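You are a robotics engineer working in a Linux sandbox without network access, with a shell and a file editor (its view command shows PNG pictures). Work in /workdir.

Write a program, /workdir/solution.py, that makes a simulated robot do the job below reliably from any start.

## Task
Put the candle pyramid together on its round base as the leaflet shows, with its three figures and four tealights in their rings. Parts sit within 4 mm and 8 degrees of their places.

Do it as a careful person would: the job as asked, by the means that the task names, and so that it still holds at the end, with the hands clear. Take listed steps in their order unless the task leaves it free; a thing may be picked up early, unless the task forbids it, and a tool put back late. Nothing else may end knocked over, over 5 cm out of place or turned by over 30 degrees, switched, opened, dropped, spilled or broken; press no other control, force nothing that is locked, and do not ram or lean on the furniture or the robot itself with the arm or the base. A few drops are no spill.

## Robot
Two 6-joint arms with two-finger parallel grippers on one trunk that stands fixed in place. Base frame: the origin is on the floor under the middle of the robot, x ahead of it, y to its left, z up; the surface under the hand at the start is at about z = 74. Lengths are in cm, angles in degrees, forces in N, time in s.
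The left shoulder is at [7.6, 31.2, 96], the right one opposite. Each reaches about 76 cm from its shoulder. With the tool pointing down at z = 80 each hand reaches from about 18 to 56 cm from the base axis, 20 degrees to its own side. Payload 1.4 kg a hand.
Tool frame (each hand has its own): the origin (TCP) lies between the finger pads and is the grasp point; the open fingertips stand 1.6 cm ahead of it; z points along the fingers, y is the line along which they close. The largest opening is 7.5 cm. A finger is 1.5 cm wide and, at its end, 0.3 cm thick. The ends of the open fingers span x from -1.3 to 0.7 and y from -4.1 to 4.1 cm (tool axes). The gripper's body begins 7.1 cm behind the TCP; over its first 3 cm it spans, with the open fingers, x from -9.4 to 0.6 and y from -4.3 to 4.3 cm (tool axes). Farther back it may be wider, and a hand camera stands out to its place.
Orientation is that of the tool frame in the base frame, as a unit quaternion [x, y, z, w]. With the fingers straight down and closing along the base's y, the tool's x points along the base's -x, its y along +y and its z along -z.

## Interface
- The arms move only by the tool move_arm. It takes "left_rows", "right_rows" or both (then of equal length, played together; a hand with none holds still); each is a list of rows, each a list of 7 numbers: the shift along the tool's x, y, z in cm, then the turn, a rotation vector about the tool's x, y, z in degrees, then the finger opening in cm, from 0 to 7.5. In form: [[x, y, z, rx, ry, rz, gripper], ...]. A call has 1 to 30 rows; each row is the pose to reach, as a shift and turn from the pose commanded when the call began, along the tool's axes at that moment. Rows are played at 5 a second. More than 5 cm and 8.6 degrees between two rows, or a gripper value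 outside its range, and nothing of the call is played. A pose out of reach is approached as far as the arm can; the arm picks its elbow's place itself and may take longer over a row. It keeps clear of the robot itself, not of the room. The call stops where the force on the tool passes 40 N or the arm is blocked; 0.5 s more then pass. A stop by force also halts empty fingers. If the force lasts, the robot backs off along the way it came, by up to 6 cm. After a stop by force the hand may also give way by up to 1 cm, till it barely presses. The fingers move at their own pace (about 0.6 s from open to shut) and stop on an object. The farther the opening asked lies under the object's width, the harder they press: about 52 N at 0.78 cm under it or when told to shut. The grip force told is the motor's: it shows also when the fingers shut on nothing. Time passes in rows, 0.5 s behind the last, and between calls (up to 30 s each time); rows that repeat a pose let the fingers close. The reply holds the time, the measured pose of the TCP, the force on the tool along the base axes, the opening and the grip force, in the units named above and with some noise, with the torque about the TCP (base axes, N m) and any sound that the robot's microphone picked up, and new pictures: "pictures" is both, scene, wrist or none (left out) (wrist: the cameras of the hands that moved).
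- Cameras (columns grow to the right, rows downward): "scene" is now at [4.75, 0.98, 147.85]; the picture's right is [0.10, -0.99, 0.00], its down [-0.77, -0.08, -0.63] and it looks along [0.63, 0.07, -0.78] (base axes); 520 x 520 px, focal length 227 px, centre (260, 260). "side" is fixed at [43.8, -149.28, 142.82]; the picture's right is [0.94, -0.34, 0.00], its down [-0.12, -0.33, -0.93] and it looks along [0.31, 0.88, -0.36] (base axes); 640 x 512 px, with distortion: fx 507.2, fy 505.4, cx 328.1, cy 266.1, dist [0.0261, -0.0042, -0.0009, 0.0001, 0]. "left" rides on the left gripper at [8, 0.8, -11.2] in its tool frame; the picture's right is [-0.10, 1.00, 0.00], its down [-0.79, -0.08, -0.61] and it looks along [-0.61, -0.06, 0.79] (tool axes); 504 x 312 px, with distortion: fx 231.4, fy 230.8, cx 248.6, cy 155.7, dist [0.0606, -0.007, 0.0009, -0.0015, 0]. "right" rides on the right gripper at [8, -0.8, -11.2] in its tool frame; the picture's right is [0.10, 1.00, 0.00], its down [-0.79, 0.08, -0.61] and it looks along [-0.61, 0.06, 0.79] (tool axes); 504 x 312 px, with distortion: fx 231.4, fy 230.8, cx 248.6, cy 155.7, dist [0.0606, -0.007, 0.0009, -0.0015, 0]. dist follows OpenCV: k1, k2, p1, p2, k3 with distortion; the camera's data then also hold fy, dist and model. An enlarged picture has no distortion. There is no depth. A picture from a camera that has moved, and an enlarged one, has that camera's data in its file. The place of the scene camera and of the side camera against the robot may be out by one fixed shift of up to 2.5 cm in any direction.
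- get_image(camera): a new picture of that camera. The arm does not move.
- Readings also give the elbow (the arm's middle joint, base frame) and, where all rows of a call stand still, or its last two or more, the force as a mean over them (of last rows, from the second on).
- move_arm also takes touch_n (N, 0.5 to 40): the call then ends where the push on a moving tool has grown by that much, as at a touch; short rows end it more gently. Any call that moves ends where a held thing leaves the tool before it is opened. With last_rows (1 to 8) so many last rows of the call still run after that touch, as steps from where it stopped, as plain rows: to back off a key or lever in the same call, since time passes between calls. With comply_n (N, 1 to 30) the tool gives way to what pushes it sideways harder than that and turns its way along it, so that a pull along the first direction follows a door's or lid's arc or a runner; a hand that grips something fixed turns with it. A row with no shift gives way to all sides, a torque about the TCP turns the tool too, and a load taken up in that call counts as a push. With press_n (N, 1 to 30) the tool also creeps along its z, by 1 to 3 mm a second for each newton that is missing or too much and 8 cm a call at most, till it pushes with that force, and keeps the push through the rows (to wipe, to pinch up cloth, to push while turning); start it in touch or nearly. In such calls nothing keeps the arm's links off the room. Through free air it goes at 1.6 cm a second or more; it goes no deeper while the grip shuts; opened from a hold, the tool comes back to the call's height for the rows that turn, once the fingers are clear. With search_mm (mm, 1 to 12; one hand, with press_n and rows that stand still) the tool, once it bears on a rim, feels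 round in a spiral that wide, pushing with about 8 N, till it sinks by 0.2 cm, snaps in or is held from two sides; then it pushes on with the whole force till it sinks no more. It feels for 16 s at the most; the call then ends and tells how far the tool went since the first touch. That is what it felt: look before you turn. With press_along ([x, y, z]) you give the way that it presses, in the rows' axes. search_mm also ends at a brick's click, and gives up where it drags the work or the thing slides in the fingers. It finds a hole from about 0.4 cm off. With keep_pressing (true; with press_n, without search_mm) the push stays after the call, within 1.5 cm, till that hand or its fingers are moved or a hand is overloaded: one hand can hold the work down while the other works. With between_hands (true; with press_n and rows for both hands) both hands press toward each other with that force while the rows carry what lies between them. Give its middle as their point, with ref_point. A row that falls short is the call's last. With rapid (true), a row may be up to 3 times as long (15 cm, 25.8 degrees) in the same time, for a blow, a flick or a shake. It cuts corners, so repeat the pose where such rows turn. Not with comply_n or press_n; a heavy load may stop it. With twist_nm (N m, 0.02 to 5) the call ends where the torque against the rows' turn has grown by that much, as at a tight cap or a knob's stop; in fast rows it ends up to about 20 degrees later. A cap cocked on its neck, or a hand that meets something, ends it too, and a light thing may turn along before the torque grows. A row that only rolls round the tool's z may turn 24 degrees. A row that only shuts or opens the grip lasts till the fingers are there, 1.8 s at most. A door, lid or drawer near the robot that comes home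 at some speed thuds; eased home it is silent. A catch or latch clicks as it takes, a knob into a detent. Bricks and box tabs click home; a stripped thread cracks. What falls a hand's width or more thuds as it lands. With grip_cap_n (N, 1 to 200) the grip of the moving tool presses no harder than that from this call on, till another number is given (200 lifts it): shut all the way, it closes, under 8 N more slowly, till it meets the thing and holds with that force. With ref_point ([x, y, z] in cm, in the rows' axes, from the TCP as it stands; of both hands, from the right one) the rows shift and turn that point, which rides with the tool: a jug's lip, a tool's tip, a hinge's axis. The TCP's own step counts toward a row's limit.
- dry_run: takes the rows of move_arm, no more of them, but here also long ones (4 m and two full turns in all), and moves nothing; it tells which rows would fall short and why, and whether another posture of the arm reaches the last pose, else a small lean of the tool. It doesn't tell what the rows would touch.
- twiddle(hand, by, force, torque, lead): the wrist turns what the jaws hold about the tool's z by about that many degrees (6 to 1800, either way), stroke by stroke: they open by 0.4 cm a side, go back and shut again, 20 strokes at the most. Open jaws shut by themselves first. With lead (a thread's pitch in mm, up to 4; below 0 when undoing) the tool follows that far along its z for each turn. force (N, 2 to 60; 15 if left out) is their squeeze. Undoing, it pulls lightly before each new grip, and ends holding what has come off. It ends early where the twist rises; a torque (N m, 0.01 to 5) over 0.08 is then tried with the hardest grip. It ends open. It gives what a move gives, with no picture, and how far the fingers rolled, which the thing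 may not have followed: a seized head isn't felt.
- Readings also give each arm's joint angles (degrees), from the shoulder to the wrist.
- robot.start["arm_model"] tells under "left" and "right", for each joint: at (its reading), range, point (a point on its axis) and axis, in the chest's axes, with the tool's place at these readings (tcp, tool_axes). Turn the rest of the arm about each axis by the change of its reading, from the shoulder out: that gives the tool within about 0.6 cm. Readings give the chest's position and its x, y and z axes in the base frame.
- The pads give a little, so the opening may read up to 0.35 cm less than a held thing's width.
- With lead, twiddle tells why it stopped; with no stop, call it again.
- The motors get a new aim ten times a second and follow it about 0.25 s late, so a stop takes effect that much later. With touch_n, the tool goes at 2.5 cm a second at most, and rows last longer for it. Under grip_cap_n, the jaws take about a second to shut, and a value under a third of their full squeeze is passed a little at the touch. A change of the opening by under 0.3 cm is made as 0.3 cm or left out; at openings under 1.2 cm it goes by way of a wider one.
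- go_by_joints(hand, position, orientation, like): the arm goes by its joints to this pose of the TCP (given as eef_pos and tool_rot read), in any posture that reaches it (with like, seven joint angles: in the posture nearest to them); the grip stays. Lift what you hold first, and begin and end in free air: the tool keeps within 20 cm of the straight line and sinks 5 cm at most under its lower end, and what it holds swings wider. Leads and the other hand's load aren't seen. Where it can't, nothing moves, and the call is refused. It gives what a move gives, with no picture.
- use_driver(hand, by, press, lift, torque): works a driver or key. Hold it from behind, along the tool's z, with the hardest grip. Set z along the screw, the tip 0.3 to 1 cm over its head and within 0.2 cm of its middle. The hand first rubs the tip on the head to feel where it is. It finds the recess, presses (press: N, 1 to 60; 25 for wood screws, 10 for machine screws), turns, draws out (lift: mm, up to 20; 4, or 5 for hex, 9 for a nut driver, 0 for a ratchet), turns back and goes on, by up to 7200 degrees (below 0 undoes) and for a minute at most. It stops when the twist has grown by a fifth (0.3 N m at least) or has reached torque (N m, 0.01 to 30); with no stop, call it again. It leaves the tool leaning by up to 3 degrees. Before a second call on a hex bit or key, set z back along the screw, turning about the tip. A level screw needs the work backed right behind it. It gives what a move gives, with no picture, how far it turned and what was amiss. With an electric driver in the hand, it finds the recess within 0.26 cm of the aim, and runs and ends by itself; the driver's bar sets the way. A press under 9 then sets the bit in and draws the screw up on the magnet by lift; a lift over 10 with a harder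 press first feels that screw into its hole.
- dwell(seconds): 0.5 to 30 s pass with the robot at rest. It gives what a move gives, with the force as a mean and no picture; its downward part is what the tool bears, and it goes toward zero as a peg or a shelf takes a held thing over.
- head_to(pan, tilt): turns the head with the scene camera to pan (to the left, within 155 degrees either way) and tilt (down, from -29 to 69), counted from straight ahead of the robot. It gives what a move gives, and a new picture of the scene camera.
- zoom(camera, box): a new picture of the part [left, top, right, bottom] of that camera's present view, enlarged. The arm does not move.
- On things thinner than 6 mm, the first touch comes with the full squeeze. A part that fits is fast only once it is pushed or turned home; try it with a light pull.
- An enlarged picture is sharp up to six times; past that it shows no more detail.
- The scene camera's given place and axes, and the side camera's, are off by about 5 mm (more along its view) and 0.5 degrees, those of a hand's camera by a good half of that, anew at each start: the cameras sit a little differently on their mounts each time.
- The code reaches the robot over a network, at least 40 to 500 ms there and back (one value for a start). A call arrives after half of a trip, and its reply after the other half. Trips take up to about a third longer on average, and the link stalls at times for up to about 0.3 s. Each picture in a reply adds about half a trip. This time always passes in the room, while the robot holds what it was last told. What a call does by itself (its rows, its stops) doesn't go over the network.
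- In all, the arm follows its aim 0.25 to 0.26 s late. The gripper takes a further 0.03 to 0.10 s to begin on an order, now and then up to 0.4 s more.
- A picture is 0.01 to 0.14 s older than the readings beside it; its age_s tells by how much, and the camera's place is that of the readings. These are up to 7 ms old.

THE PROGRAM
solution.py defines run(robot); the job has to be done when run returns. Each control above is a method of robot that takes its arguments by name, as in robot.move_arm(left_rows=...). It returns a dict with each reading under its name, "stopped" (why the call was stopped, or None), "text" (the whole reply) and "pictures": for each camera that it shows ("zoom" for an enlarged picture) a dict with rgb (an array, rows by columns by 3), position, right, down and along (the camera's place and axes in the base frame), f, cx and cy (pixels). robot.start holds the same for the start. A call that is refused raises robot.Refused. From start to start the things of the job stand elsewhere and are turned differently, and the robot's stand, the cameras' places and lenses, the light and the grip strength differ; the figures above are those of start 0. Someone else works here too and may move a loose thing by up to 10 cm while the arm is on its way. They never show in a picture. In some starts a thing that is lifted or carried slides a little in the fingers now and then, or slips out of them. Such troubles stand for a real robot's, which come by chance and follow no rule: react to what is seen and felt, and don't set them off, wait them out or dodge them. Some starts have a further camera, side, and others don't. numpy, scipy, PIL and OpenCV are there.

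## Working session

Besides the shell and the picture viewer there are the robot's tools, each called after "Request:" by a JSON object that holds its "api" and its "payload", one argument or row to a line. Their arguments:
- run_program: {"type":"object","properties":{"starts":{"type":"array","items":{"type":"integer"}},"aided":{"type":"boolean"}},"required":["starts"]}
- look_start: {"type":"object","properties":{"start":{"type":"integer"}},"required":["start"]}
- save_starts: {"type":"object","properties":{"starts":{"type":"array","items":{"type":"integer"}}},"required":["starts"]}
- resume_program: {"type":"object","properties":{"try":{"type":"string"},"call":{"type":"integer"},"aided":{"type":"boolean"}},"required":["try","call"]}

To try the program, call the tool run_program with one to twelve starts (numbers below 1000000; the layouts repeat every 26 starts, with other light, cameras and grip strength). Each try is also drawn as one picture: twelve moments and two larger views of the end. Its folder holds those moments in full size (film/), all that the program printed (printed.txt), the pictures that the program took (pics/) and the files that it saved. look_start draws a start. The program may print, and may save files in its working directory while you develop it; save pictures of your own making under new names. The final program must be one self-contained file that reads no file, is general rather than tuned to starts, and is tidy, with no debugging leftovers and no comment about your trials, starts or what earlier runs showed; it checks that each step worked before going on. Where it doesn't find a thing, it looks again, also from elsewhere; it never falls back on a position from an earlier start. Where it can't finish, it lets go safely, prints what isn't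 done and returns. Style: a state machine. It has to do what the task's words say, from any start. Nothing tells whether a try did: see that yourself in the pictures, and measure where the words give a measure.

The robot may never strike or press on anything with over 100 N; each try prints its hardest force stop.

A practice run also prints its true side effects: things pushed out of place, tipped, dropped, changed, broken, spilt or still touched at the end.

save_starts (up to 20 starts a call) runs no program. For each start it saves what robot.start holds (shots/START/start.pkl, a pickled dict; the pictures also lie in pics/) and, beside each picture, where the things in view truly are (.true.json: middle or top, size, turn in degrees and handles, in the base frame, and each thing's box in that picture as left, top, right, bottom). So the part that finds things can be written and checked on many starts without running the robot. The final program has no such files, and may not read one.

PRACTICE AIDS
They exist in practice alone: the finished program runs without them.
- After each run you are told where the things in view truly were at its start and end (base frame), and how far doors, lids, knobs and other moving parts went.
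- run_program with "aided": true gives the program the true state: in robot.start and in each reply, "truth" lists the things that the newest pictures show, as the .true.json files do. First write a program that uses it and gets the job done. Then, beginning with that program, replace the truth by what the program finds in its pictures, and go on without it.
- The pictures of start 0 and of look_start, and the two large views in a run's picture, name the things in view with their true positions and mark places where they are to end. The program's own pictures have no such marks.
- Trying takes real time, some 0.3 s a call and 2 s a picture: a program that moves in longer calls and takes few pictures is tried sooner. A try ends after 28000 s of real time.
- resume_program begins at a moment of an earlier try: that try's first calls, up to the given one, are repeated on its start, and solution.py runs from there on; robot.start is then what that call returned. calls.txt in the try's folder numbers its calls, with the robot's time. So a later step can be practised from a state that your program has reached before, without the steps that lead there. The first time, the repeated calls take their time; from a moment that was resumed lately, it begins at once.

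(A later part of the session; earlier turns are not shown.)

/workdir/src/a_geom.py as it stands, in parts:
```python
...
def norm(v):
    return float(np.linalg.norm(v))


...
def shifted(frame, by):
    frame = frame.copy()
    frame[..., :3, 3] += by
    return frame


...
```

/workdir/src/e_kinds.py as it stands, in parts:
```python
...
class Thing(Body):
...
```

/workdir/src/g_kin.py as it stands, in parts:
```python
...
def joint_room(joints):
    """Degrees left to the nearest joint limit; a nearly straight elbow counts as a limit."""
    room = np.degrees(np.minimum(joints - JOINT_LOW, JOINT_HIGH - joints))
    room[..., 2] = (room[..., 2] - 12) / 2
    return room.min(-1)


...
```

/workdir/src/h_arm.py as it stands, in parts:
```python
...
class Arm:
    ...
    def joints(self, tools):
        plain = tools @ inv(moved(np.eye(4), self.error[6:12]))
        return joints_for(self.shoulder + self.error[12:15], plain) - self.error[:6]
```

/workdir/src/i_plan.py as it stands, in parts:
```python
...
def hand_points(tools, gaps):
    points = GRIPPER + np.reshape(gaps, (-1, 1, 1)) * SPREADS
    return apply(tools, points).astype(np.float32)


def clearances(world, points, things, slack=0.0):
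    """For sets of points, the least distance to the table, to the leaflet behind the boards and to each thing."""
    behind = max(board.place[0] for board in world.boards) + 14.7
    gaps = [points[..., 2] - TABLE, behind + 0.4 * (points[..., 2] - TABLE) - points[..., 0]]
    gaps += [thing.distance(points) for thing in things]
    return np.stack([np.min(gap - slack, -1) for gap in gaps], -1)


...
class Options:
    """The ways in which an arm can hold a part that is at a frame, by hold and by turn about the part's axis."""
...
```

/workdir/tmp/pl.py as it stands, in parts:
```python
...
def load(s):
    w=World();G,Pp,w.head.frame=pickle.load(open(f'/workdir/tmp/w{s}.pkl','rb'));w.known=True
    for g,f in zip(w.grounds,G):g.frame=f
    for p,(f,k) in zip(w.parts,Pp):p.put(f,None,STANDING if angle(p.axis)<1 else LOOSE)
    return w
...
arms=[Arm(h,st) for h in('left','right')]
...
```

```bash
cd /workdir && cat src/f_world.py src/g_kin.py src/h_arm.py
```

```text
# ---------------------------------------------------------------- the table and what is on it

SEEN = 0.55


class Trouble(Exception):
    """Something is not as expected."""


class World:
    """The things on the table, in a frame that the head camera lays down."""

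    def __init__(self):
        self.base, self.boards = Thing(base_shape()), [Thing(board_shape(holders)) for holders in (True, False)]
        self.grounds = [self.base] + self.boards
        self.parts = [Part(kind) for kind in (SPINDLE, TURNTABLE, PILLAR, PILLAR, BEAM, FAN, *[TEALIGHT] * 4, SNOWMAN, FIR, FIR)]
        self.spindle, self.turntable = self.parts[:2]
        self.head = Body(np.eye(4))
        self.known = False
        self.seats = [
            *[Seat(TEALIGHT, self.base, (*at, BASE_TOP), [0.6], 0.07) for at in (RINGS[1], RINGS[2], RINGS[0], RINGS[3])],
            Seat(SPINDLE, self.base, (0, 0, SOCKET_TOP - FOOT), [FOOT]),
            Seat(TURNTABLE, self.spindle, (0, 0, 1.65), [11.65]),
            *[Seat(kind, self.turntable, (*NESTS[k], PLATE_TOP), [0.47], 0.045) for kind, k in ((FIR, 2), (FIR, 0), (SNOWMAN, 1))],
            *[Seat(PILLAR, self.base, (*at, SOCKET_TOP - FOOT), [FOOT]) for at in SOCKETS],
            Seat(BEAM, self.base, (0, 0, 10.5), [4.7, 1.1], 0.08),
            Seat(FAN, self.spindle, (0, 0, 11.3), [2.0])]

    def things(self, *but):
        return [thing for thing in self.grounds + [p for p in self.parts if p.found] if thing not in but]

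    def sitter(self, seat):
        return next((part for part in self.parts if part.found and part.seat is seat), None)

    def open_seats(self):
        return [seat for seat in self.seats if not self.sitter(seat)]

    def floor(self, points):
        """The height of the flat top under points."""
        height = np.full(len(points), TABLE)
        for board in self.boards:
            height[np.all(np.abs(apply(inv(board.frame), points)[:, :2]) < (14.25, 10.5), 1)] = TABLE + 1
        height[np.linalg.norm(points[:, :2] - self.base.place[:2], axis=1) < 10.8] = TABLE + BASE_TOP
        return height

    def rest(self, part, eye):
        """Slides a part along the line of sight till it rests on what is under it."""
        upright = angle(part.axis) < 1
        skin, ray = apply(part.frame, np.zeros((1, 3)) if upright else part.shape.skin), unit(part.middle - eye)
        slides = (skin[:, 2].min() - TABLE - np.arange(BASE_TOP, -0.01, -0.04)) / max(-ray[2], 0.2)
        points = (skin + slides[:, None, None] * ray).reshape(-1, 3)
        touching = np.any((points[:, 2] <= self.floor(points) + 0.01).reshape(len(slides), -1), 1)
        part.frame = shifted(part.frame, slides[np.argmax(touching)] * ray)

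    def on_level(self, part):
        """Whether an upright part has the same flat top all round its foot."""
        foot = part.shape.skin[part.shape.skin[:, 2] < 0.01]
        return np.ptp(self.floor(apply(part.frame, foot + 0.3 * unit(foot)))) == 0

    # ------------------------------------------------------------ finding things with the head camera

    def survey(self, picture, hands):
        """Finds all that a picture of the whole table shows; hands are things that may be in the way."""
        view = View(picture, Body(camera_pose(picture), self.head))
        self.find_grounds(view)
        waiting = []
        for part in self.parts:
            if not any(part.follows(hand.parent) for hand in hands) and not (part.found and self.confirm(view, part, hands)):
                part.found = False
                waiting.append(part)
        for part in waiting:
            self.find_at_home(view, part, hands)
        for lying in (False, True):
            for part in waiting:
                if not part.found:
                    self.find_anywhere(view, part, hands, lying)

    def find_grounds(self, view):
        flat = spread((0.5, 0.5, 0.01), (0.02, 0.02, 2))
        if self.known:
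            fit([Sight(view, board, self.things()) for board in self.boards], {view.camera: spread((0.1,) * 3, (0.1,) * 3)})
        for thing, sides in zip(self.grounds, ((-16, 26), (10, 52), (-42, 0))):
            if not self.known or self.match(view, thing, flat, self.things()) < 0.55:
                others = self.things() if self.known else []
                turns = range(-90, 90, 12) if thing is self.base else range(-12, 13, 6)
                tries = self.sweep(view, thing, [spin(turn) for turn in turns], sides, TABLE)
                if self.best_of(view, thing, [(frame, None, flat) for frame in tries[:4]], others) < 0.4:
                    raise Trouble("the base and its two boards are not all in view")
        if not self.known:
            free = spread((0.01, 0.01, 1.5), (0.5, 0.5, 0.01))
            for _ in range(2):
                fit([Sight(view, thing) for thing in self.grounds], {view.camera: free, **dict.fromkeys(self.grounds, 4 * flat)},
                    (5, 3, 1.8, 1.2, 0.8), scanned=False)
            self.head.frame = view.camera.frame @ inv(view.read)
            view.camera.local, self.known = view.read, True
        if abs(heading(self.base.frame[:3, 0])) > 90:
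            self.base.frame = self.base.frame @ pose(turn=spin(180))

    def match(self, view, thing, doubt, others):
        """Fits one thing to a picture, and tells how well it fits."""
        sight = Sight(view, thing, others, 300)
        fit([sight], {thing: doubt})
        self.share = sight.share
        return sight.support()

    def best_of(self, view, thing, guesses, others):
        """Leaves a thing at the guess (frame, parent, doubt) that fits best."""
        best = 0.0, thing.local, thing.parent, thing.doubt
        for frame, thing.parent, doubt in guesses:
            thing.frame = frame
            support = self.match(view, thing, doubt, others) * min(1, self.share / 0.25)
            if support > best[0]:
                best = support, thing.local, thing.parent, doubt
        _, thing.local, thing.parent, doubt = best
        if isinstance(thing, Part):
            thing.doubt = doubt
        return best[0]

    def sweep(self, view, thing, turns, sides, height):
        """The frames, best first, at which the outline of a thing shows on the table."""
        cell = np.pad(np.mgrid[-7:7:0.35, -7:7:0.35].reshape(2, -1).T, ((0, 0), (0, 1)))
        probe, found = Thing(thing.shape), []
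        for turn in turns:
            lowest = (thing.shape.skin @ turn[2]).min()
            for x in (33, 47, 61):
                for y in np.arange(sides[0] + 7, sides[1] + 7, 14):
                    probe.frame = pose(np.append((x, y) - (turn @ thing.shape.middle)[:2], height - lowest), turn)
                    sight = Sight(view, probe, most=150)
                    if sight.share < 0.2:
                        continue
                    shifts = view.project(probe.middle + cell) - view.project(probe.middle)
                    score = sight.score(shifts[None], 4) / (sight.weight.sum() + 3)
                    for _ in range(3):
                        best = np.argmax(score)
                        found.append((score[best], shifted(probe.frame, cell[best])))
                        score[np.linalg.norm(cell - cell[best], axis=1) < 2] = 0
        return [frame for _, frame in sorted(found, key=lambda item: -item[0])]

    def confirm(self, view, part, hands):
        """Whether a part is still where it was; one that is hidden is taken to be."""
        was = part.local
        others = self.things() + hands
        if Sight(view, part, others).share < 0.12:
            return True
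        seen = self.match(view, part, part.doubt, others) > SEEN - 0.1
        part.local = was
        return seen

    def find_at_home(self, view, part, hands):
        """Looks for a part at its seats, and where its board holds it."""
        others = self.things() + hands
        for seat in self.open_seats():
            if seat.kind is part.kind and (seat.parent is self.base or (seat.parent.found and seat.parent.seat)):
                guesses = [(seat.frame @ pose(turn=turn), seat.parent, SOCKETED) for turn in part.kind.turns(False)]
                if self.best_of(view, part, guesses[:1] if part.kind is BEAM else guesses, others) > SEEN:
                    part.found, part.seat = True, seat
                    return
        board = self.boards[0]
        homes = {SPINDLE: [(*HOLDERS[0], 1.1)], PILLAR: [(*at, 1.1) for at in HOLDERS[1:]], BEAM: [(11.8, 0, 1.8)]}
        guesses = [(board.frame @ pose(at), board, STANDING if part.kind is BEAM else SOCKETED) for at in homes.get(part.kind, ())]
        part.seat = None
        part.found = self.best_of(view, part, [guess for guess in guesses if self.vacant(view, part, guess[0])], others) > SEEN

    def vacant(self, view, part, frame):
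        """Whether no other part stands at a frame, or shows there and looks the same."""
        middle = apply(frame, part.shape.middle)
        ray = unit(middle - view.camera.place)
        return not any(other.distance(middle[None])[0] < 0.2 or
                       (other.kind is part.kind and norm(np.cross(other.middle - middle, ray)) < 1.2)
                       for other in self.things(part, *self.grounds))

    def resting(self, view, part, middle, turn):
        """A guess at a part that shows at middle and rests, so turned, on the top under it."""
        probe = Thing(part.shape, pose(middle - turn @ part.shape.middle, turn))
        self.rest(probe, view.camera.place)
        if angle(probe.axis) > 1:
            return probe.frame, None, spread((0.4, 0.4, 0.1), (4, 4, 10))
        if part.kind is TEALIGHT and not self.on_level(probe):
            return probe.frame, None, spread((0.4, 0.4, 0.1), (12, 12, 3))
        return probe.frame, None, spread((0.4, 0.4, 0.02), (0.2, 0.2, 6))

    def find_anywhere(self, view, part, hands, lying):
        guesses = []
        sides = (self.boards[1].place[1] - 26, self.boards[0].place[1] + 26)
        for frame in self.sweep(view, part, part.kind.turns(lying), sides, TABLE + 0.6)[:60]:
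            guess = self.resting(view, part, apply(frame, part.shape.middle), frame[:3, :3])
            fresh = all(norm(offset(other[0], guess[0]) * (1, 1, 0, 2, 2, 2)) > 0.8 for other in guesses)
            if fresh and self.vacant(view, part, guess[0]) and len(guesses) < (8 if lying else 4):
                guesses.append(guess)
        if self.best_of(view, part, guesses, self.things() + hands) > SEEN - 0.1:
            part.found = self.find_posture(view, part, hands)

    def find_posture(self, view, part, hands):
        """Tries the ways in which a part may rest about where it shows; standing is the likeliest."""
        others, middle = self.things() + hands, part.middle
        turns = part.kind.turns(False)[:1] if part.kind.lies else []
        support = self.best_of(view, part, [(part.frame, None, part.doubt)] + [self.resting(view, part, middle, t) for t in turns], others)
        if support < 0.85 and part.kind.lies:
            standing = part.frame
            if self.best_of(view, part, [self.resting(view, part, middle, t) for t in part.kind.turns(True)], others) < support + 0.08:
                part.frame = standing
        if self.match(view, part, 0.1 * STANDING, others) < SEEN:
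            return False
        if angle(part.axis) < 7:
            part.frame = pose(part.place, swing(part.axis, UP) @ part.frame[:3, :3])
        self.rest(part, view.camera.place)
        part.put(part.frame, None, STANDING if angle(part.axis) < 1 and self.on_level(part) else LOOSE)
        return True


# ---------------------------------------------------------------- an arm's joints

SHOULDER_OUT, UPPER_ARM, FOREARM, ELBOW_SET, WRIST_LINK = 2.0, 26.4, 25.22, np.radians(13.76), 7.39
WRIST_IN_TOOL = np.array([-4.41, 0.0, -16.64])
JOINT_LOW = np.radians([-140, -88, 14, -88, -88, -118])
JOINT_HIGH = np.radians([140, 118, 175, 88, 88, 118])


def joints_for(shoulder, tools):
    """Joint angles for tool poses (any leading axes); a pose beyond reach gives a straight elbow."""
    x, z = tools[..., :3, 0], tools[..., :3, 2]
    wrist = tools[..., :3, 3] + tools[..., :3, :3] @ WRIST_IN_TOOL - shoulder
    swivel = np.arctan2(wrist[..., 1], wrist[..., 0])
    cos, sin = np.cos(swivel), np.sin(swivel)
    dip = np.arctan2(-z[..., 2], z[..., 0] * cos + z[..., 1] * sin)
    out = np.hypot(wrist[..., 0], wrist[..., 1]) - SHOULDER_OUT - WRIST_LINK * np.cos(dip)
    rise = wrist[..., 2] + WRIST_LINK * np.sin(dip)
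    bend = np.arccos(np.clip((out ** 2 + rise ** 2 - UPPER_ARM ** 2 - FOREARM ** 2) / (2 * UPPER_ARM * FOREARM), -1, 1))
    lift = np.arctan2(out, rise) - np.arctan2(FOREARM * np.sin(bend), UPPER_ARM + FOREARM * np.cos(bend))
    under = -np.stack([cos * np.sin(dip), sin * np.sin(dip), np.cos(dip)], -1)
    roll = np.arctan2(np.sum(x * np.cross(z, under), -1), np.sum(x * under, -1))
    return np.stack([swivel, lift, bend + ELBOW_SET, dip + np.pi / 2 - lift - bend - ELBOW_SET,
                     np.arcsin(np.clip(z[..., 1] * cos - z[..., 0] * sin, -1, 1)), roll], -1)


def joint_room(joints):
    """Degrees left to the nearest joint limit; a nearly straight elbow counts as a limit."""
    room = np.degrees(np.minimum(joints - JOINT_LOW, JOINT_HIGH - joints))
    room[..., 2] = (room[..., 2] - 12) / 2
    return room.min(-1)


def chain(shoulder, joints):
    """Each joint's place and axis."""
    frame, places, axes = pose(shoulder), [], []
    for before, axis, turn in (((0, 0, 0), 2, joints[0]), ((SHOULDER_OUT, 0, 0), 1, joints[1] - np.pi / 2),
                               ((UPPER_ARM, 0, 0), 1, joints[2] - ELBOW_SET), ((FOREARM, 0, 0), 1, joints[3] + ELBOW_SET),
                               ((WRIST_LINK, 0, 0), 2, joints[4]), ((0, 0, 0), 0, joints[5])):
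        frame = frame @ pose(before, rot(np.eye(3)[axis] * turn))
        places.append(frame[:3, 3])
        axes.append(frame[:3, axis])
    return np.array(places), np.array(axes)


# ---------------------------------------------------------------- an arm with its gripper and camera

def finger_shape(side):
    levels = [(1.58, 0.58, -0.66, 0.26), (-0.8, 0.51, -2.42, 0.75), (-3.8, 0.6, -5.3, 1.9), (-5.5, 0.6, -9.6, 2.55),
              (-7.1, 0.6, -9.6, 2.55)]
    rims = [[(x, side * y, z) for x in (back, front) for y in (0.01, thick)] for z, back, front, thick in levels]
    shape = Shape(0.06).hull(rims[0] + rims[1], DARK, drawn=lambda a, b: max(a[2], b[2]) > 0)
    for near, far in zip(rims[1:], rims[2:]):
        shape.hull(near + far, drawn=lambda a, b: False)
    return shape


def palm_shape():
    shape = Shape(1.0).turned([(0, -21.5), (7.8, -21.5), (7.8, -14), (2.85, -14), (2.85, -9), (0, -9)], at=(-4.4, 0))
    for low, high in (((-9.5, -4.3, -10), (0.6, 4.3, -6.9)), ((-2, -1.2, -12.8), (8, 1.2, -11.8))):
        shape.hull(block(low, high))
    return shape


def cloud(shape):
    """Points all over a shape's surface, closer together toward the fingertips."""
    grid = np.mgrid[-10:11:1.0, -4:4.1:1.0, -10:2:1.0].reshape(3, -1).T
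    points = np.vstack([shape.skin, grid[np.abs(shape.distance(grid) + 0.2) < 0.5]])
    cells = np.where(points[:, 2:] > -1, 0.1, np.where(points[:, 2:] > -7.5, 1.0, 2.0))
    return points[np.unique(np.c_[np.rint(points / cells), cells], axis=0, return_index=True)[1]]


FINGERS, PALM = [finger_shape(side) for side in (-1, 1)], palm_shape()
LENS = block((7.7, -1.9, -13.2), (9.9, 1.9, -11.0))
CLOUDS = [cloud(FINGERS[0]), cloud(FINGERS[1]), np.vstack([cloud(PALM), LENS, LENS * (1, 0, 1)])]
GRIPPER = np.vstack(CLOUDS)
SPREADS = np.concatenate([np.tile((0, side / 2, 0), (len(points), 1)) for side, points in zip((-1, 1, 0), CLOUDS)])

# What sets the true tool apart from the read one: the joints' zeros, a twist of the tool,
# the place and heading of the world's frame, and a rest that changes along the way.
DEGREE = np.radians(1)
WAYWARD = np.r_[[0.15] * 3, [0.4 * DEGREE] * 3] ** 2
ERRORS = np.r_[np.radians([0.5, 0.5, 0.7, 1.2, 1.5, 1.5]), [0.3] * 3, [1.5 * DEGREE] * 3, 1.5, 1.5, 0.4, 0.5 * DEGREE] ** 2


class Arm:
    def __init__(self, side, reply):
        self.side, self.sign = side, 1 if side == "left" else -1
        self.shoulder = np.array(reply["chest position"]) + (6, 30 * self.sign, 0)
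        self.error, self.covariance = np.zeros(22), np.diag(np.r_[ERRORS, WAYWARD])
        self.tool = Body(np.eye(4))
        self.camera = Body(np.eye(4), self.tool)
        self.things = [Thing(shape, parent=self.tool) for shape in (*FINGERS, PALM)]
        self.read = self.aim = self.reading(reply)
        self.opening, self.lag = reply[side + "_finger_gap"], np.zeros(6)
        self.note(reply)

    def reading(self, reply):
        return pose(reply[self.side + "_eef_pos"], Rotation.from_quat(reply[self.side + "_tool_rot"]).as_matrix())

    def note(self, reply):
        """Takes in new readings; what was learnt on the spot fades with the way from it."""
        read = self.reading(reply)
        way = offset(self.read, read)
        keep = np.r_[np.ones(16), np.full(6, np.exp(-norm(way[:3]) / 40 - norm(way[3:]) / 1.2))]
        self.error *= keep
        self.covariance = self.covariance * np.outer(keep, keep) + np.diag(np.r_[np.zeros(16), WAYWARD] * (1 - keep ** 2))
        self.read, self.gap, self.force = read, reply[self.side + "_finger_gap"], reply[self.side + "_grasp_force"]
        self.tool.local = self.truth(read)
        for finger, side in zip(self.things, (-1, 1)):
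            finger.local = pose((0, side * self.gap / 2, 0))

    def motions(self, read):
        """How the tool moves with each joint."""
        places, axes = chain(self.shoulder, joints_for(self.shoulder, read))
        return np.vstack([np.cross(axes, read[:3, 3] - places).T, axes.T])

    def basis(self, read):
        turn, swivel = read[:3, :3], np.r_[np.cross(UP, read[:3, 3] - (50, 0, 0)), UP]
        return np.column_stack([self.motions(read), block_diag(turn, turn), np.eye(6)[:, :3], swivel, np.eye(6)])

    def truth(self, read):
        return moved(read, self.basis(read) @ self.error)

    def reading_for(self, tool):
        read = moved(tool, offset(self.tool.frame, self.read))
        for _ in range(3):
            read = moved(read, offset(self.truth(read), tool))
        return read

    def doubt(self):
        self.covariance[16:, 16:] += np.diag(0.05 * WAYWARD)
        basis = self.basis(self.read)
        return basis @ self.covariance @ basis.T

    def learn(self, left):
        """Takes in where a picture has put the tool, and the doubt that it left."""
        basis = self.basis(self.read)
        doubt = basis @ self.covariance @ basis.T
        gain = self.covariance @ basis.T @ np.linalg.inv(doubt)
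        self.error += gain @ (offset(self.read, self.tool.frame) - basis @ self.error)
        self.covariance -= gain @ (doubt - left) @ gain.T

    def joints(self, tools):
        plain = tools @ inv(moved(np.eye(4), self.error[6:12]))
        return joints_for(self.shoulder + self.error[12:15], plain) - self.error[:6]
```

```bash
cd /workdir && cat src/i_plan.py && cat tmp/dev.py tmp/sv.py tmp/mk.py tmp/pl.py tmp/base.py && cat solution.py && ls runs tmp
```

```text
# ---------------------------------------------------------------- planning

MARGIN = 1.2  # by so much the fingers open beyond a part


def hand_points(tools, gaps):
    points = GRIPPER + np.reshape(gaps, (-1, 1, 1)) * SPREADS
    return apply(tools, points).astype(np.float32)


def clearances(world, points, things, slack=0.0):
    """For sets of points, the least distance to the table, to the leaflet behind the boards and to each thing."""
    behind = max(board.place[0] for board in world.boards) + 14.7
    gaps = [points[..., 2] - TABLE, behind + 0.4 * (points[..., 2] - TABLE) - points[..., 0]]
    gaps += [thing.distance(points) for thing in things]
    return np.stack([np.min(gap - slack, -1) for gap in gaps], -1)


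def stand_costs(world, arm, tools, gaps, things, rises=(0, 2.5)):
    """How hard it is for an arm to stand at each tool pose and rise from it; infinite where it cannot."""
    shape, tools = tools.shape[:-2], tools.reshape(-1, 4, 4)
    gaps = np.broadcast_to(gaps, shape).ravel()
    joints = arm.joints(tools)
    room = np.min([joint_room(arm.joints(shifted(tools, rise * UP))) for rise in (0, 5)], 0)
    costs = np.where(room > 1, (np.maximum(12 - room, 0) / 8) ** 2 + 0.2 * joints[:, 4] ** 2 + 0.1 * joints[:, 5] ** 2, np.inf)
    slack = 0.02 * np.maximum(np.linalg.norm(GRIPPER, axis=1) - 2, 0)
    for rise in rises:
        able = np.isfinite(costs)
        if able.any():
            clear = clearances(world, hand_points(shifted(tools[able], rise * UP), gaps[able]), things, slack)
            costs[able] += np.where(clear.min(1) > 0.02, 2 * np.exp(-np.maximum(clear, 0) / 0.3).sum(1), np.inf)
    return costs.reshape(shape)


class Options:
    """The ways in which an arm can hold a part that is at a frame, by hold and by turn about the part's axis."""

    def __init__(self, world, arm, part, frame, holds):
        self.arm, self.holds, self.frame = arm, holds, frame
        self.tools = frame @ part.kind.azimuths @ np.array([hold[0] for hold in holds])[:, None]
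        widths, costs = np.array([hold[1:] for hold in holds]).T[:, :, None]
        things = world.things(part) + [Thing(part.shape, frame)]
        self.costs = stand_costs(world, arm, self.tools, widths + MARGIN, things) + costs / 2
        self.costs = self.costs.reshape(len(holds), part.kind.fold or len(part.kind.azimuths), -1)
        self.least = self.costs.min(1)

    def best(self, hold, turn):
        """The tool's pose and the part's width for a hold, at the best of the turns that look alike."""
        tools = self.tools[hold].reshape(-1, self.least.shape[1], 4, 4)
        return tools[np.argmin(self.costs[hold, :, turn]), turn], self.holds[hold][1]


def link(here, there):
    """The cheapest way, as cost, options, hold and turn, to bring a part from one frame to another with one hold."""
    best = np.inf, None, 0, 0
    for start, end in zip(here, there):
        total = start.least + end.least
        if total.min() < best[0]:
            best = total.min(), start, *np.unravel_index(np.argmin(total), total.shape)
    return best


def free_spots(world, part, count):
    """Places on the bare table where a part has room, the handiest for both arms first."""
    grid = np.pad(np.mgrid[30:47:4.0, -28:45:4.0].reshape(2, -1).T, ((0, 0), (0, 1)), constant_values=TABLE + 0.5)
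    need = min(part.shape.radius, 8) + 1.5
    room = np.min([thing.distance(grid, need + 1) for thing in world.things(part)], 0)
    spots = []
    for spot in sorted(grid[room > need], key=lambda spot: norm(spot[:2] - (39, world.base.place[1] / 2))):
        if all(norm(spot - other) > 7 for other in spots):
            spots.append(spot)
    return spots[:count]


def stopovers(world, part, lying):
    """Frames at which a part can be set down on the way."""
    frames = []
    for spot in free_spots(world, part, 4 if lying else 8):
        for turn in part.kind.turns(lying)[::2 if lying else 1]:
            frames.append(pose(np.append((spot - turn @ part.shape.middle)[:2], TABLE - (part.shape.skin @ turn[2]).min()), turn))
    return frames


def route(world, arms, part, goal, start=None):
    """The first leg of the cheapest way to bring a part to a goal: total cost, the leg's link and where it ends."""
    def options(frame):
        return [Options(world, arm, part, frame, part.kind.holds) for arm in arms]

    here, ends = options(start if start is not None else part.frame), options(goal)
    leg = link(here, ends)
    best = leg[0], leg, None
    stops = []
    for lying in (False, True) if angle(part.axis) > 45 else (False,):
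        if best[0] < 12:
            break
        for frame in stopovers(world, part, lying):
            there = options(frame)
            onward = min([link(there, ends)[0]] + [link(there, other)[0] + cost + 8 for other, cost in stops])
            if not lying:
                stops.append((there, onward))
            leg = link(here, there)
            if leg[0] + onward + 8 < best[0]:
                best = leg[0] + onward + 8, leg, frame
    return best


def way_to(world, arm, goal, gap, things, load=None):
    """Tool poses that rise, cross over as low as is safe, and come down to the goal."""
    start = arm.tool.frame
    for height in max(start[2, 3], goal[2, 3]) + np.arange(0, 22, 1.5):
        ends = [shifted(frame, (height - frame[2, 3]) * UP) for frame in (start, goal)]
        across = np.array([ends[0]] + between(*ends, 1.2, 4))
        points = hand_points(across, gap)
        if load is not None:
            points = np.hstack([points, apply(across @ load.local, load.shape.skin).astype(np.float32)])
        clear = clearances(world, points, things)
        if clear[:, 2:].min() > 1.3 and clear[:, 0].min() > 1.3 and joint_room(arm.joints(across)).min() > -3:
            return between(start, ends[0], 1.5) + between(*ends, 2.5) + between(ends[1], goal, 1.5)
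    raise Trouble("there is no free way for the %s arm" % arm.side)


def lookout(world, helper, worker_tool, focus, things):
    """Where the idle hand's camera sees a point well from the side, or None."""
    probes = [Thing(shape, worker_tool @ pose((0, side, 0))) for shape, side in zip((*FINGERS, PALM), (-1.5, 1.5, 0))]
    aim = (focus + world.base.place + BASE_TOP * UP) / 2
    aim[:2] = focus[:2]
    tools, costs = [], []
    for azimuth in range(-120, 121, 12):
        for lean in (35, 45, 55):
            for distance in (23, 27, 32):
                turn, sight = tool_turn(azimuth, lean), tool_turn(azimuth, lean + 23)[:, 2]
                eye = aim - distance * sight
                tools.append(pose(eye - turn @ helper.camera.local[:3, 3], turn))
                costs.append(3 * (sight @ unit(focus - apply(worker_tool, (8, 0, -11)))) ** 2 + distance / 20)
    tools = np.array(tools)
    costs = np.array(costs) + stand_costs(world, helper, tools, 7.5, things, (-2,))
    for k in np.argsort(costs)[:25]:
        eye = apply(tools[k], helper.camera.local[:3, 3])
        spots = focus + np.mgrid[-1:2, -1:2, 0:1].reshape(3, -1).T * 1.2
        hidden = np.any([t.shape.hides(apply(inv(t.frame), eye), apply(inv(t.frame), spots)) for t in things + probes], 0)
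        near = min(probe.distance(hand_points(tools[k:k + 1], 7.5), 5).min() for probe in probes)
        costs[k] += 2 * hidden.mean() - 100 if near > 3.5 else np.inf
    return tools[np.argmin(costs)] if costs.min() < 0 else None
import sys,glob,pickle,json,time
sys.path.insert(0,'/workdir')
from mont import mont
for f in sorted(glob.glob('/workdir/src/[a-x]_*.py')):
    exec(compile(open(f).read(),f,'exec'))
np.set_printoptions(precision=2,suppress=True,linewidth=200)
def pics(run):
    return [(tag,k,p,r) for tag,r in pickle.load(open(glob.glob(f'/workdir/runs/{run}*/log.pkl')[0],'rb')) for k,p in r.get('pictures',{}).items()]
def draw(view,sights,scale=2):
    im=np.ascontiguousarray(cv2.resize(np.clip(view.rgb,0,255).astype(np.uint8)[...,::-1],None,fx=scale,fy=scale,interpolation=cv2.INTER_CUBIC))
    for s in sights:
        if s.view is not view or not len(s.edges):continue
        s.support()
        for p,tt in zip(s.pixels,s.borne):
            q=np.rint((p+.5)*scale-.5).astype(int);cv2.circle(im,tuple(map(int,q)),0 if scale<2 else 1,(255,255,0) if tt>.5 else (255,0,255),-1)
    return im
SETS=[26,28,29,30,31,32,33,34,35,36,37,38]
exec(open('/workdir/tmp/dev.py').read())
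NAMES={'tealight':'tealight','spindle':'spindle','turntable':'turntable','fir':'fir','snowman':'snowman','pillar':'pyramid pillar','cross beam':'beam','fan wheel':'wooden fan'}
def stitch(P):
    t=[p for tag,k,p,r in P if tag=='tile']
    a=[p['rgb'].astype(np.float32) for p in t]
    a[0]*=np.median(a[1][:,:3])/np.median(a[0][:,-3:]);a[2]*=np.median(a[1][:,-3:])/np.median(a[2][:,:3])
    return {**t[0],'rgb':np.hstack(a)}
def world(s):
    P=pics(f'008_start{s}');pic=stitch(P);w=World();w.survey(pic,[]);return w,pic,P
if __name__=='__main__':
  ims=[]
  for s in map(int,sys.argv[1:]) if sys.argv[1:] else SETS:
    t0=time.time()
    w,pic,P=world(s)
    truth=[r for tag,k,p,r in P if tag=='head'][0]['truth']
    v=View(pic,Body(camera_pose(pic),w.head))
    d=w.base.middle-[t for t in truth if 'base' in t['name']][0]['centre']
    out=f"{s} t={time.time()-t0:.0f} head {offset(v.read,v.camera.frame)[2]:.2f} d={d[:2]} "+' '.join(f'{Sight(v,g,w.things()).support():.2f}' for g in w.grounds)+' |'
    for p in w.parts:
        if not p.found: out+=f' {p.kind.name[:4]} LOST';continue
        c=[t for t in truth if NAMES[p.kind.name] in t['name']];t=min(c,key=lambda t:norm(p.middle-d-t['centre']))
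        out+=f" {p.kind.name[:4]} {Sight(v,p,w.things()).support():.2f}/{norm(p.middle-d-t['centre']):.1f}"+(f"(t{angle(p.axis):.0f}/{t['tilt']})" if t['tilt'] or angle(p.axis)>2 else '')
    print(out,flush=True)
    ims.append(draw(v,[Sight(v,g,w.things()) for g in w.things()],1)[60:500,280:1300])
  mont(ims[:4],'/workdir/tmp/a.png',1 if len(ims)<3 else 2,1 if len(ims)<3 else .8)
__name__='x'
exec(open('/workdir/tmp/sv.py').read())
for s in map(int,sys.argv[1:]):
    w,pic,P=world(s)
    pickle.dump(([g.frame for g in w.grounds],[(p.frame,p.found) for p in w.parts],w.head.frame),open(f'/workdir/tmp/w{s}.pkl','wb'))
    print(s,[(p.kind.name[:4],round(angle(p.axis))) for p in w.parts if angle(p.axis)>2 or not p.found],flush=True)
exec(open('/workdir/tmp/dev.py').read())
def load(s):
    w=World();G,Pp,w.head.frame=pickle.load(open(f'/workdir/tmp/w{s}.pkl','rb'));w.known=True
    for g,f in zip(w.grounds,G):g.frame=f
    for p,(f,k) in zip(w.parts,Pp):p.put(f,None,STANDING if angle(p.axis)<1 else LOOSE)
    return w
st=pickle.load(open('/workdir/shots/3/start.pkl','rb'))
arms=[Arm(h,st) for h in('left','right')]
for a in arms:a.camera.local=inv(a.read)@camera_pose(st['pictures'][a.side])
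def desc(T):
    z=T[:3,2];x=T[:3,0];h=heading(np.cross(T[:3,1],UP));return f'{h:.0f}/{np.degrees(np.arctan2(z@spin(h)[:,0],-z[2])):.0f}'
if __name__=='__main__':
  print(len(GRIPPER))
  for s in map(int,sys.argv[1:]) if sys.argv[1:] else SETS:
    w=load(s);out=f'{s} y0={w.base.place[1]:.0f} ';t0=time.time()
    for seat in w.seats:
        c=[(route(w,arms,p,seat.frame),p) for p in w.parts if p.kind is seat.kind and not p.seat]
        (cost,leg,stop),p=min(c,key=lambda c:c[0][0])
        out+=f'|{seat.kind.name[:3]} {cost:.0f}'
        if leg[1]:
            T,wd=leg[1].best(*leg[2:]);out+=f' {leg[1].arm.side[0]}{desc(T)}'
            if stop is None:
                o=Options(w,leg[1].arm,p,seat.frame,p.kind.holds);T2=o.best(*leg[2:])[0];out+='>'+desc(T2).split('/')[0]
            else: out+='>S'
        p.put(seat.frame,seat.parent,SOCKETED,seat)
    print(out,f't={time.time()-t0:.0f}',flush=True)
import numpy as np,pickle
from scipy.spatial.transform import Rotation as Rot
def rot(v):
    a=np.linalg.norm(v)
    if a<1e-12: return np.eye(3)
    x,y,z=v/a;K=np.array([[0,-z,y],[z,0,-x],[-y,x,0]])
    return np.eye(3)+np.sin(a)*K+(1-np.cos(a))*K@K
class Kin:
    def __init__(s,m,chest):
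        k=[0,1,3,4,5,6]
        s.at=np.radians(m['at'])[k];s.rng=np.radians(m['range'])[k]
        s.pt=np.array(m['point'])[k]+chest;s.ax=np.array(m['axis'])[k];s.ax/=np.linalg.norm(s.ax,axis=1)[:,None]
        s.tcp=np.array(m['tcp'])+chest;U,_,V=np.linalg.svd(np.array(m['tool_axes']).T);s.R=U@V
    def fk(s,q):
        R=np.eye(3);t=np.zeros(3);P=[];A=[]
        for i in range(6):
            P.append(R@s.pt[i]+t);A.append(R@s.ax[i])
            Q=rot(s.ax[i]*(q[i]-s.at[i]));t=t+R@(s.pt[i]-Q@s.pt[i]);R=R@Q
        p=R@s.tcp+t;P=np.array(P);A=np.array(A)
        return p,R@s.R,np.vstack([np.cross(A,p-P).T,A.T]),P
    def ik(s,p,R,q=None):
        q=s.at.copy() if q is None else q.copy()
        for i in range(60):
            a,B,J,_=s.fk(q)
            e=np.r_[p-a,20*Rot.from_matrix(R@B.T).as_rotvec()];J[3:]*=20
            if np.linalg.norm(e)<.01:break
            d=np.linalg.solve(J.T@J+.5*np.eye(6),J.T@e);d*=min(1,.4/np.abs(d).max())
            q=np.clip(q+d,s.rng[:,0],s.rng[:,1])
        return q,np.linalg.norm(e)
def tool(psi,th,ph=0):
    return rot(np.array([0,0,np.radians(psi)]))@rot(np.array([np.radians(ph),0,0]))@rot(np.array([0,-np.radians(th),0]))@np.diag([-1.,1,-1])
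import time,os
np.set_printoptions(precision=2,suppress=True,linewidth=200)
LOG=[]
def keep(tag,r):
    LOG.append((tag,r)); return r
def dump():
    pickle.dump(LOG,open('log.pkl','wb'))
class Arm:
    def __init__(s,robot,h):
        s.r=robot;s.h=h;s.take(robot.start);s.cp,s.cR=s.p.copy(),s.R.copy();s.g=7.5
        s.k=Kin(robot.start['arm_model'][h],np.array([0,0,96.]))
    def take(s,r):
        s.last=r;s.p=np.array(r[s.h+'_eef_pos']);s.R=Rot.from_quat(r[s.h+'_tool_rot']).as_matrix();s.q=np.radians(r[s.h+'_joint angles'])[[0,1,3,4,5,6]]
        return r
    def go(s,p,R=None,g=None,step=3,hold=0,**kw):
        R=s.cR if R is None else R;s.g=s.g if g is None else g
        d=s.cR.T@(np.array(p,float)-s.cp);w=np.degrees(Rot.from_matrix(s.cR.T@R).as_rotvec())
        n=int(min(30-hold,max(1,np.ceil(np.linalg.norm(d)/step),np.ceil(np.linalg.norm(w)/7))))
        rows=[[*map(float,d*min(i,n)/n),*map(float,w*min(i,n)/n),s.g] for i in range(1,n+1+hold)]
        r=s.take(s.r.move_arm(**{s.h+'_rows':rows},**kw));s.cp,s.cR=np.array(p,float),R
        if r['stopped']:print('STOP',r['stopped'])
        return r
    def err(s):
        return np.r_[s.p-s.cp,np.degrees(Rot.from_matrix(s.R@s.cR.T).as_rotvec())]
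def zoom_on(robot,cam,pic,p,rad,tag):
    c=np.array([pic['right'],pic['down'],pic['along']])@(np.array(p)-pic['position'])
    u=pic['f']*c[:2]/c[2];u=u*(1+.06*(u@u)/pic['f']**2*(cam!='scene'))+[pic['cx'],pic['cy']]
    h=max(26,pic['f']*(rad/c[2]+.03));w=h*(504/312 if cam!='scene' else 1)
    try: keep(tag,robot.zoom(camera=cam,box=[float(u[0]-w),float(u[1]-h),float(u[0]+w),float(u[1]+h)]))
    except robot.Refused as e: print('refused',tag,u,e)
import numpy as np,pickle
from scipy.spatial.transform import Rotation as Rot
def rot(v):
    a=np.linalg.norm(v)
    if a<1e-12: return np.eye(3)
    x,y,z=v/a;K=np.array([[0,-z,y],[z,0,-x],[-y,x,0]])
    return np.eye(3)+np.sin(a)*K+(1-np.cos(a))*K@K
class Kin:
    def __init__(s,m,chest):
        k=[0,1,3,4,5,6]
        s.at=np.radians(m['at'])[k];s.rng=np.radians(m['range'])[k]
        s.pt=np.array(m['point'])[k]+chest;s.ax=np.array(m['axis'])[k];s.ax/=np.linalg.norm(s.ax,axis=1)[:,None]
        s.tcp=np.array(m['tcp'])+chest;U,_,V=np.linalg.svd(np.array(m['tool_axes']).T);s.R=U@V
    def fk(s,q):
        R=np.eye(3);t=np.zeros(3);P=[];A=[]
        for i in range(6):
            P.append(R@s.pt[i]+t);A.append(R@s.ax[i])
            Q=rot(s.ax[i]*(q[i]-s.at[i]));t=t+R@(s.pt[i]-Q@s.pt[i]);R=R@Q
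        p=R@s.tcp+t;P=np.array(P);A=np.array(A)
        return p,R@s.R,np.vstack([np.cross(A,p-P).T,A.T]),P
    def ik(s,p,R,q=None):
        q=s.at.copy() if q is None else q.copy()
        for i in range(60):
            a,B,J,_=s.fk(q)
            e=np.r_[p-a,20*Rot.from_matrix(R@B.T).as_rotvec()];J[3:]*=20
            if np.linalg.norm(e)<.01:break
            d=np.linalg.solve(J.T@J+.5*np.eye(6),J.T@e);d*=min(1,.4/np.abs(d).max())
            q=np.clip(q+d,s.rng[:,0],s.rng[:,1])
        return q,np.linalg.norm(e)
def tool(psi,th,ph=0):
    return rot(np.array([0,0,np.radians(psi)]))@rot(np.array([np.radians(ph),0,0]))@rot(np.array([0,-np.radians(th),0]))@np.diag([-1.,1,-1])
import time,os
np.set_printoptions(precision=2,suppress=True,linewidth=200)
LOG=[]
def keep(tag,r):
    LOG.append((tag,r)); return r
def dump():
    pickle.dump(LOG,open('log.pkl','wb'))
class Arm:
    def __init__(s,robot,h):
        s.r=robot;s.h=h;s.take(robot.start);s.cp,s.cR=s.p.copy(),s.R.copy();s.g=7.5
        s.k=Kin(robot.start['arm_model'][h],np.array([0,0,96.]))
    def take(s,r):
        s.last=r;s.p=np.array(r[s.h+'_eef_pos']);s.R=Rot.from_quat(r[s.h+'_tool_rot']).as_matrix();s.q=np.radians(r[s.h+'_joint angles'])[[0,1,3,4,5,6]]
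        return r
    def go(s,p,R=None,g=None,step=3,hold=0,**kw):
        R=s.cR if R is None else R;s.g=s.g if g is None else g
        d=s.cR.T@(np.array(p,float)-s.cp);w=np.degrees(Rot.from_matrix(s.cR.T@R).as_rotvec())
        n=int(min(30-hold,max(1,np.ceil(np.linalg.norm(d)/step),np.ceil(np.linalg.norm(w)/7))))
        rows=[[*map(float,d*min(i,n)/n),*map(float,w*min(i,n)/n),s.g] for i in range(1,n+1+hold)]
        r=s.take(s.r.move_arm(**{s.h+'_rows':rows},**kw));s.cp,s.cR=np.array(p,float),R
        if r['stopped']:print('STOP',r['stopped'])
        return r
    def err(s):
        return np.r_[s.p-s.cp,np.degrees(Rot.from_matrix(s.R@s.cR.T).as_rotvec())]
def zoom_on(robot,cam,pic,p,rad,tag):
    c=np.array([pic['right'],pic['down'],pic['along']])@(np.array(p)-pic['position'])
    u=pic['f']*c[:2]/c[2];u=u*(1+.06*(u@u)/pic['f']**2*(cam!='scene'))+[pic['cx'],pic['cy']]
    h=max(26,pic['f']*(rad/c[2]+.03));w=h*(504/312 if cam!='scene' else 1)
    try: keep(tag,robot.zoom(camera=cam,box=[float(u[0]-w),float(u[1]-h),float(u[0]+w),float(u[1]+h)]))
    except robot.Refused as e: print('refused',tag,u,e)
def run(robot):
    L,R=Arm(robot,'left'),Arm(robot,'right')
    keep('start',robot.start)
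    L.go([20,52,100],tool(0,0),step=4);R.go([20,-52,100],tool(0,0),step=4)
    r=keep('head',robot.head_to(pan=0,tilt=57))
    y0=[t for t in r['truth'] if 'base' in t['name']][0]['centre'][1]
    for k in range(3):
        keep('tile',robot.zoom(camera='scene',box=[55+130*k,190,185+130*k,320]))
    for A,s in((L,1),(R,-1)):
        keep('open',A.go(A.cp,g=7.5,hold=2,pictures='wrist'))
        keep('openz',robot.zoom(camera=A.h,box=[165,100,333,204]))
        keep('narrow',A.go(A.cp,g=2.,hold=4,pictures='wrist'))
        keep('narrowz',robot.zoom(camera=A.h,box=[165,100,333,204]))
        keep('board',A.go([36,y0+25*s,96],tool(0,15),g=7.5,pictures='wrist'))
        keep('base',A.go([45,y0+4*s,93],tool(-25*s,30),pictures='wrist'))
        keep('base',A.go([50,y0+12*s,94],tool(-65*s,30),pictures='wrist'))
        A.go([20,52*s,100],tool(0,0),step=4)
    dump()
runs:
002_start0
003_start0
004_start0
005_start0
006_start0
007_start27
008_start26
008_start28
008_start29
008_start30
008_start31
008_start32
008_start33
008_start34
008_start35
008_start36
008_start37
008_start38

tmp:
G.json
X.npy
a.png
b.png
ba.py
base.py
dev.py
fing.py
geo.py
kin.py
ls.py
mk.py
o1
o2
pl.py
sv.py
t1.py
t2.py
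t3.py
t4.py
t5.py
t6.py
t7.py
t8.py
w26.pkl
w28.pkl
w29.pkl
w30.pkl
w31.pkl
w32.pkl
w33.pkl
w34.pkl
w35.pkl
w36.pkl
w37.pkl
w38.pkl
```

View /workdir/start0/pics/000_side.png

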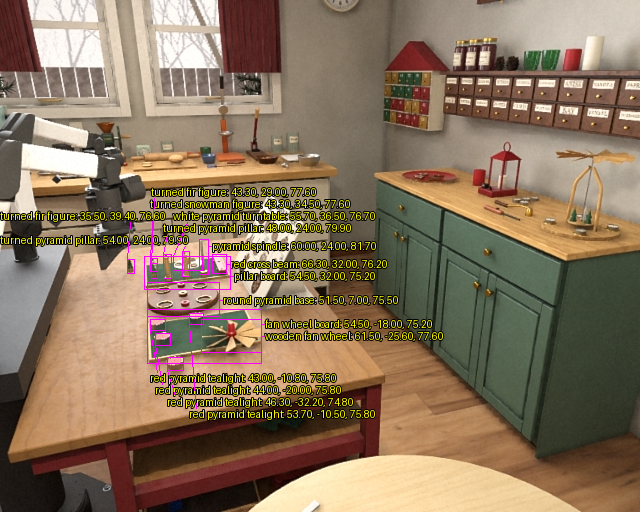

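```bash
cd /workdir && cat > tmp/b1.py <<'E'
__name__='x'
exec(open('/workdir/tmp/pl.py').read())
for s in (26,28,29):
    w=load(s)
    for seat in w.seats[:-2]:
        p=[p for p in w.parts if p.kind is seat.kind and not p.seat][0];p.put(seat.frame,seat.parent,SOCKETED,seat)
    p=w.parts[4];seat=w.seats[-2]
    print(s,p.place,w.boards[0].place,w.base.place)
    for fr in (p.frame,seat.frame):
        o=Options(w,arms[0],p,fr,p.kind.holds)
        things=w.things(p)+[Thing(p.shape,fr)]
        for h in range(len(o.holds)):
            k=0
            T=o.tools[h,k]
            room=joint_room(arms[0].joints(T[None]))[0];room5=joint_room(arms[0].joints(shifted(T,5*UP)[None]))[0]
            slack = 0.02 * np.maximum(np.linalg.norm(GRIPPER, axis=1) - 2, 0)
            c=clearances(w,hand_points(T[None],o.holds[h][1]+MARGIN),things,slack)[0]
            if s==26 or h%4==2:print(h,o.costs[h].ravel(),f'room {room:.0f} {room5:.0f}',np.degrees(arms[0].joints(T[None]))[0].round(),c[c<.3],np.where(c<.3)[0])
E
OMP_NUM_THREADS=1 python tmp/b1.py
```

```text
26 [66.77 30.52 75.8 ] [54.95 30.54 74.  ] [51.86  5.53 74.  ]
0 [inf inf] room -6 -6 [  2.  84.  14.  83. -10.  92.] [] []
1 [inf inf] room -6 -6 [  2.  84.  14.  70. -10.  92.] [0.18] [3]
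2 [inf inf] room 4 -1 [  2.  75.  34.  52. -11.  92.] [-0.2] [3]
3 [inf inf] room 13 11 [  2.  67.  53.  37. -11.  92.] [-0.44] [3]
4 [inf inf] room -6 -6 [  6.  84.  14.  84. -22.  96.] [] []
5 [inf inf] room -6 -6 [  6.  85.  14.  72. -23.  97.] [0.1] [3]
6 [inf inf] room -1 -6 [  6.  80.  25.  59. -24.  97.] [-0.27] [3]
7 [inf inf] room 11 9 [  6.  69.  48.  41. -25.  97.] [-0.5] [3]
8 [inf inf] room -6 -6 [  5.  84.  14.  83. -10.  95.] [] []
9 [inf inf] room -6 -6 [  5.  84.  14.  71. -11.  96.] [0.18] [3]
10 [inf inf] room 2 -6 [  6.  77.  30.  55. -12.  96.] [-0.2] [3]
11 [inf inf] room 12 10 [  6.  68.  50.  39. -12.  96.] [-0.44] [3]
12 [inf inf] room -6 -6 [  9.  84.  14.  85. -22. 100.] [] []
13 [inf inf] room -6 -6 [  9.  85.  14.  74. -24. 100.] [0.1] [3]
14 [inf inf] room -6 -6 [ 10.  85.  14.  66. -25. 100.] [-0.27] [3]
15 [inf inf] room 9 6 [ 10.  72.  43.  45. -26. 100.] [-0.5] [3]
0 [inf inf] room 4 -6 [-26.  63.  34.  78.  -9.  64.] [] []
1 [1.14  inf] room 21 16 [-28.  46.  68.  51.  -3.  62.] [] []
2 [2.56  inf] room 27 23 [-30.  41.  80.  38.   0.  62.] [0.23] [5]
3 [inf inf] room 31 27 [-31.  37.  87.  30.   3.  63.] [-0.07] [5]
4 [1.03  inf] room 13 6 [-22.  54.  52.  65. -20.  66.] [] []
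5 [1.03  inf] room 26 22 [-24.  41.  78.  42. -15.  66.] [] []
6 [1.94  inf] room 31 28 [-25.  36.  89.  29. -12.  66.] [] []
7 [2.9 inf] room 34 32 [-26.  33.  96.  21. -10.  66.] [] []
8 [inf inf] room 10 -0 [-23.  57.  46.  73.  -9.  67.] [] []
9 [0.96  inf] room 24 20 [-25.  43.  74.  48.  -4.  66.] [] []
10 [1.7 inf] room 30 26 [-26.  37.  85.  36.  -1.  66.] [] []
11 [2.49  inf] room 33 30 [-27.  34.  93.  27.   1.  66.] [] []
12 [0.57  inf] room 16 10 [-19.  51.  58.  64. -21.  70.] [] []
13 [0.99  inf] room 28 24 [-20.  38.  82.  41. -17.  69.] [] []
14 [1.76  inf] room 33 30 [-21.  33.  93.  29. -14.  69.] [] []
15 [2.57  inf] room 32 34 [-22.  31.  99.  20. -12.  70.] [] []
28 [64.06 36.89 75.8 ] [52.25 36.84 74.  ] [49.32 11.79 74.  ]
2 [inf inf] room 13 10 [  9.  67.  51.  45. -13.  99.] [-0.2] [3]
6 [inf inf] room 8 4 [ 13.  72.  41.  54. -26. 104.] [-0.27] [3]
10 [inf inf] room 10 7 [ 13.  69.  46.  48. -14. 102.] [-0.2] [3]
14 [inf inf] room 2 -6 [ 17.  77.  29.  61. -26. 107.] [-0.27] [3]
2 [2.58  inf] room 33 32 [-24.  30.  97.  31.  -2.  67.] [0.23] [5]
6 [1.97  inf] room 30 33 [-19.  27. 103.  25. -15.  71.] [] []
10 [1.73  inf] room 31 34 [-20.  27. 101.  30.  -3.  71.] [] []
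14 [1.79  inf] room 29 32 [-14.  25. 105.  26. -17.  76.] [] []
29 [66.72 24.   75.8 ] [54.94 23.97 74.  ] [51.9  -1.05 74.  ]
2 [inf inf] room 5 -0 [-4. 75. 35. 50. -9. 86.] [-0.2] [3]
6 [inf inf] room 5 0 [ -1.  74.  36.  50. -22.  90.] [-0.27] [3]
10 [inf inf] room 5 0 [ -1.  74.  36.  50. -10.  89.] [-0.19] [3]
14 [inf inf] room 4 -3 [  3.  76.  33.  53. -23.  93.] [-0.27] [3]
2 [2.54  inf] room 19 14 [-36.  50.  64.  45.   3.  56.] [0.23] [5]
6 [1.91  inf] room 26 22 [-33.  43.  77.  33.  -9.  59.] [] []
10 [1.68  inf] room 23 19 [-33.  45.  72.  41.   2.  59.] [] []
14 [1.72  inf] room 29 25 [-29.  39.  83.  31. -10.  62.] [] []
```

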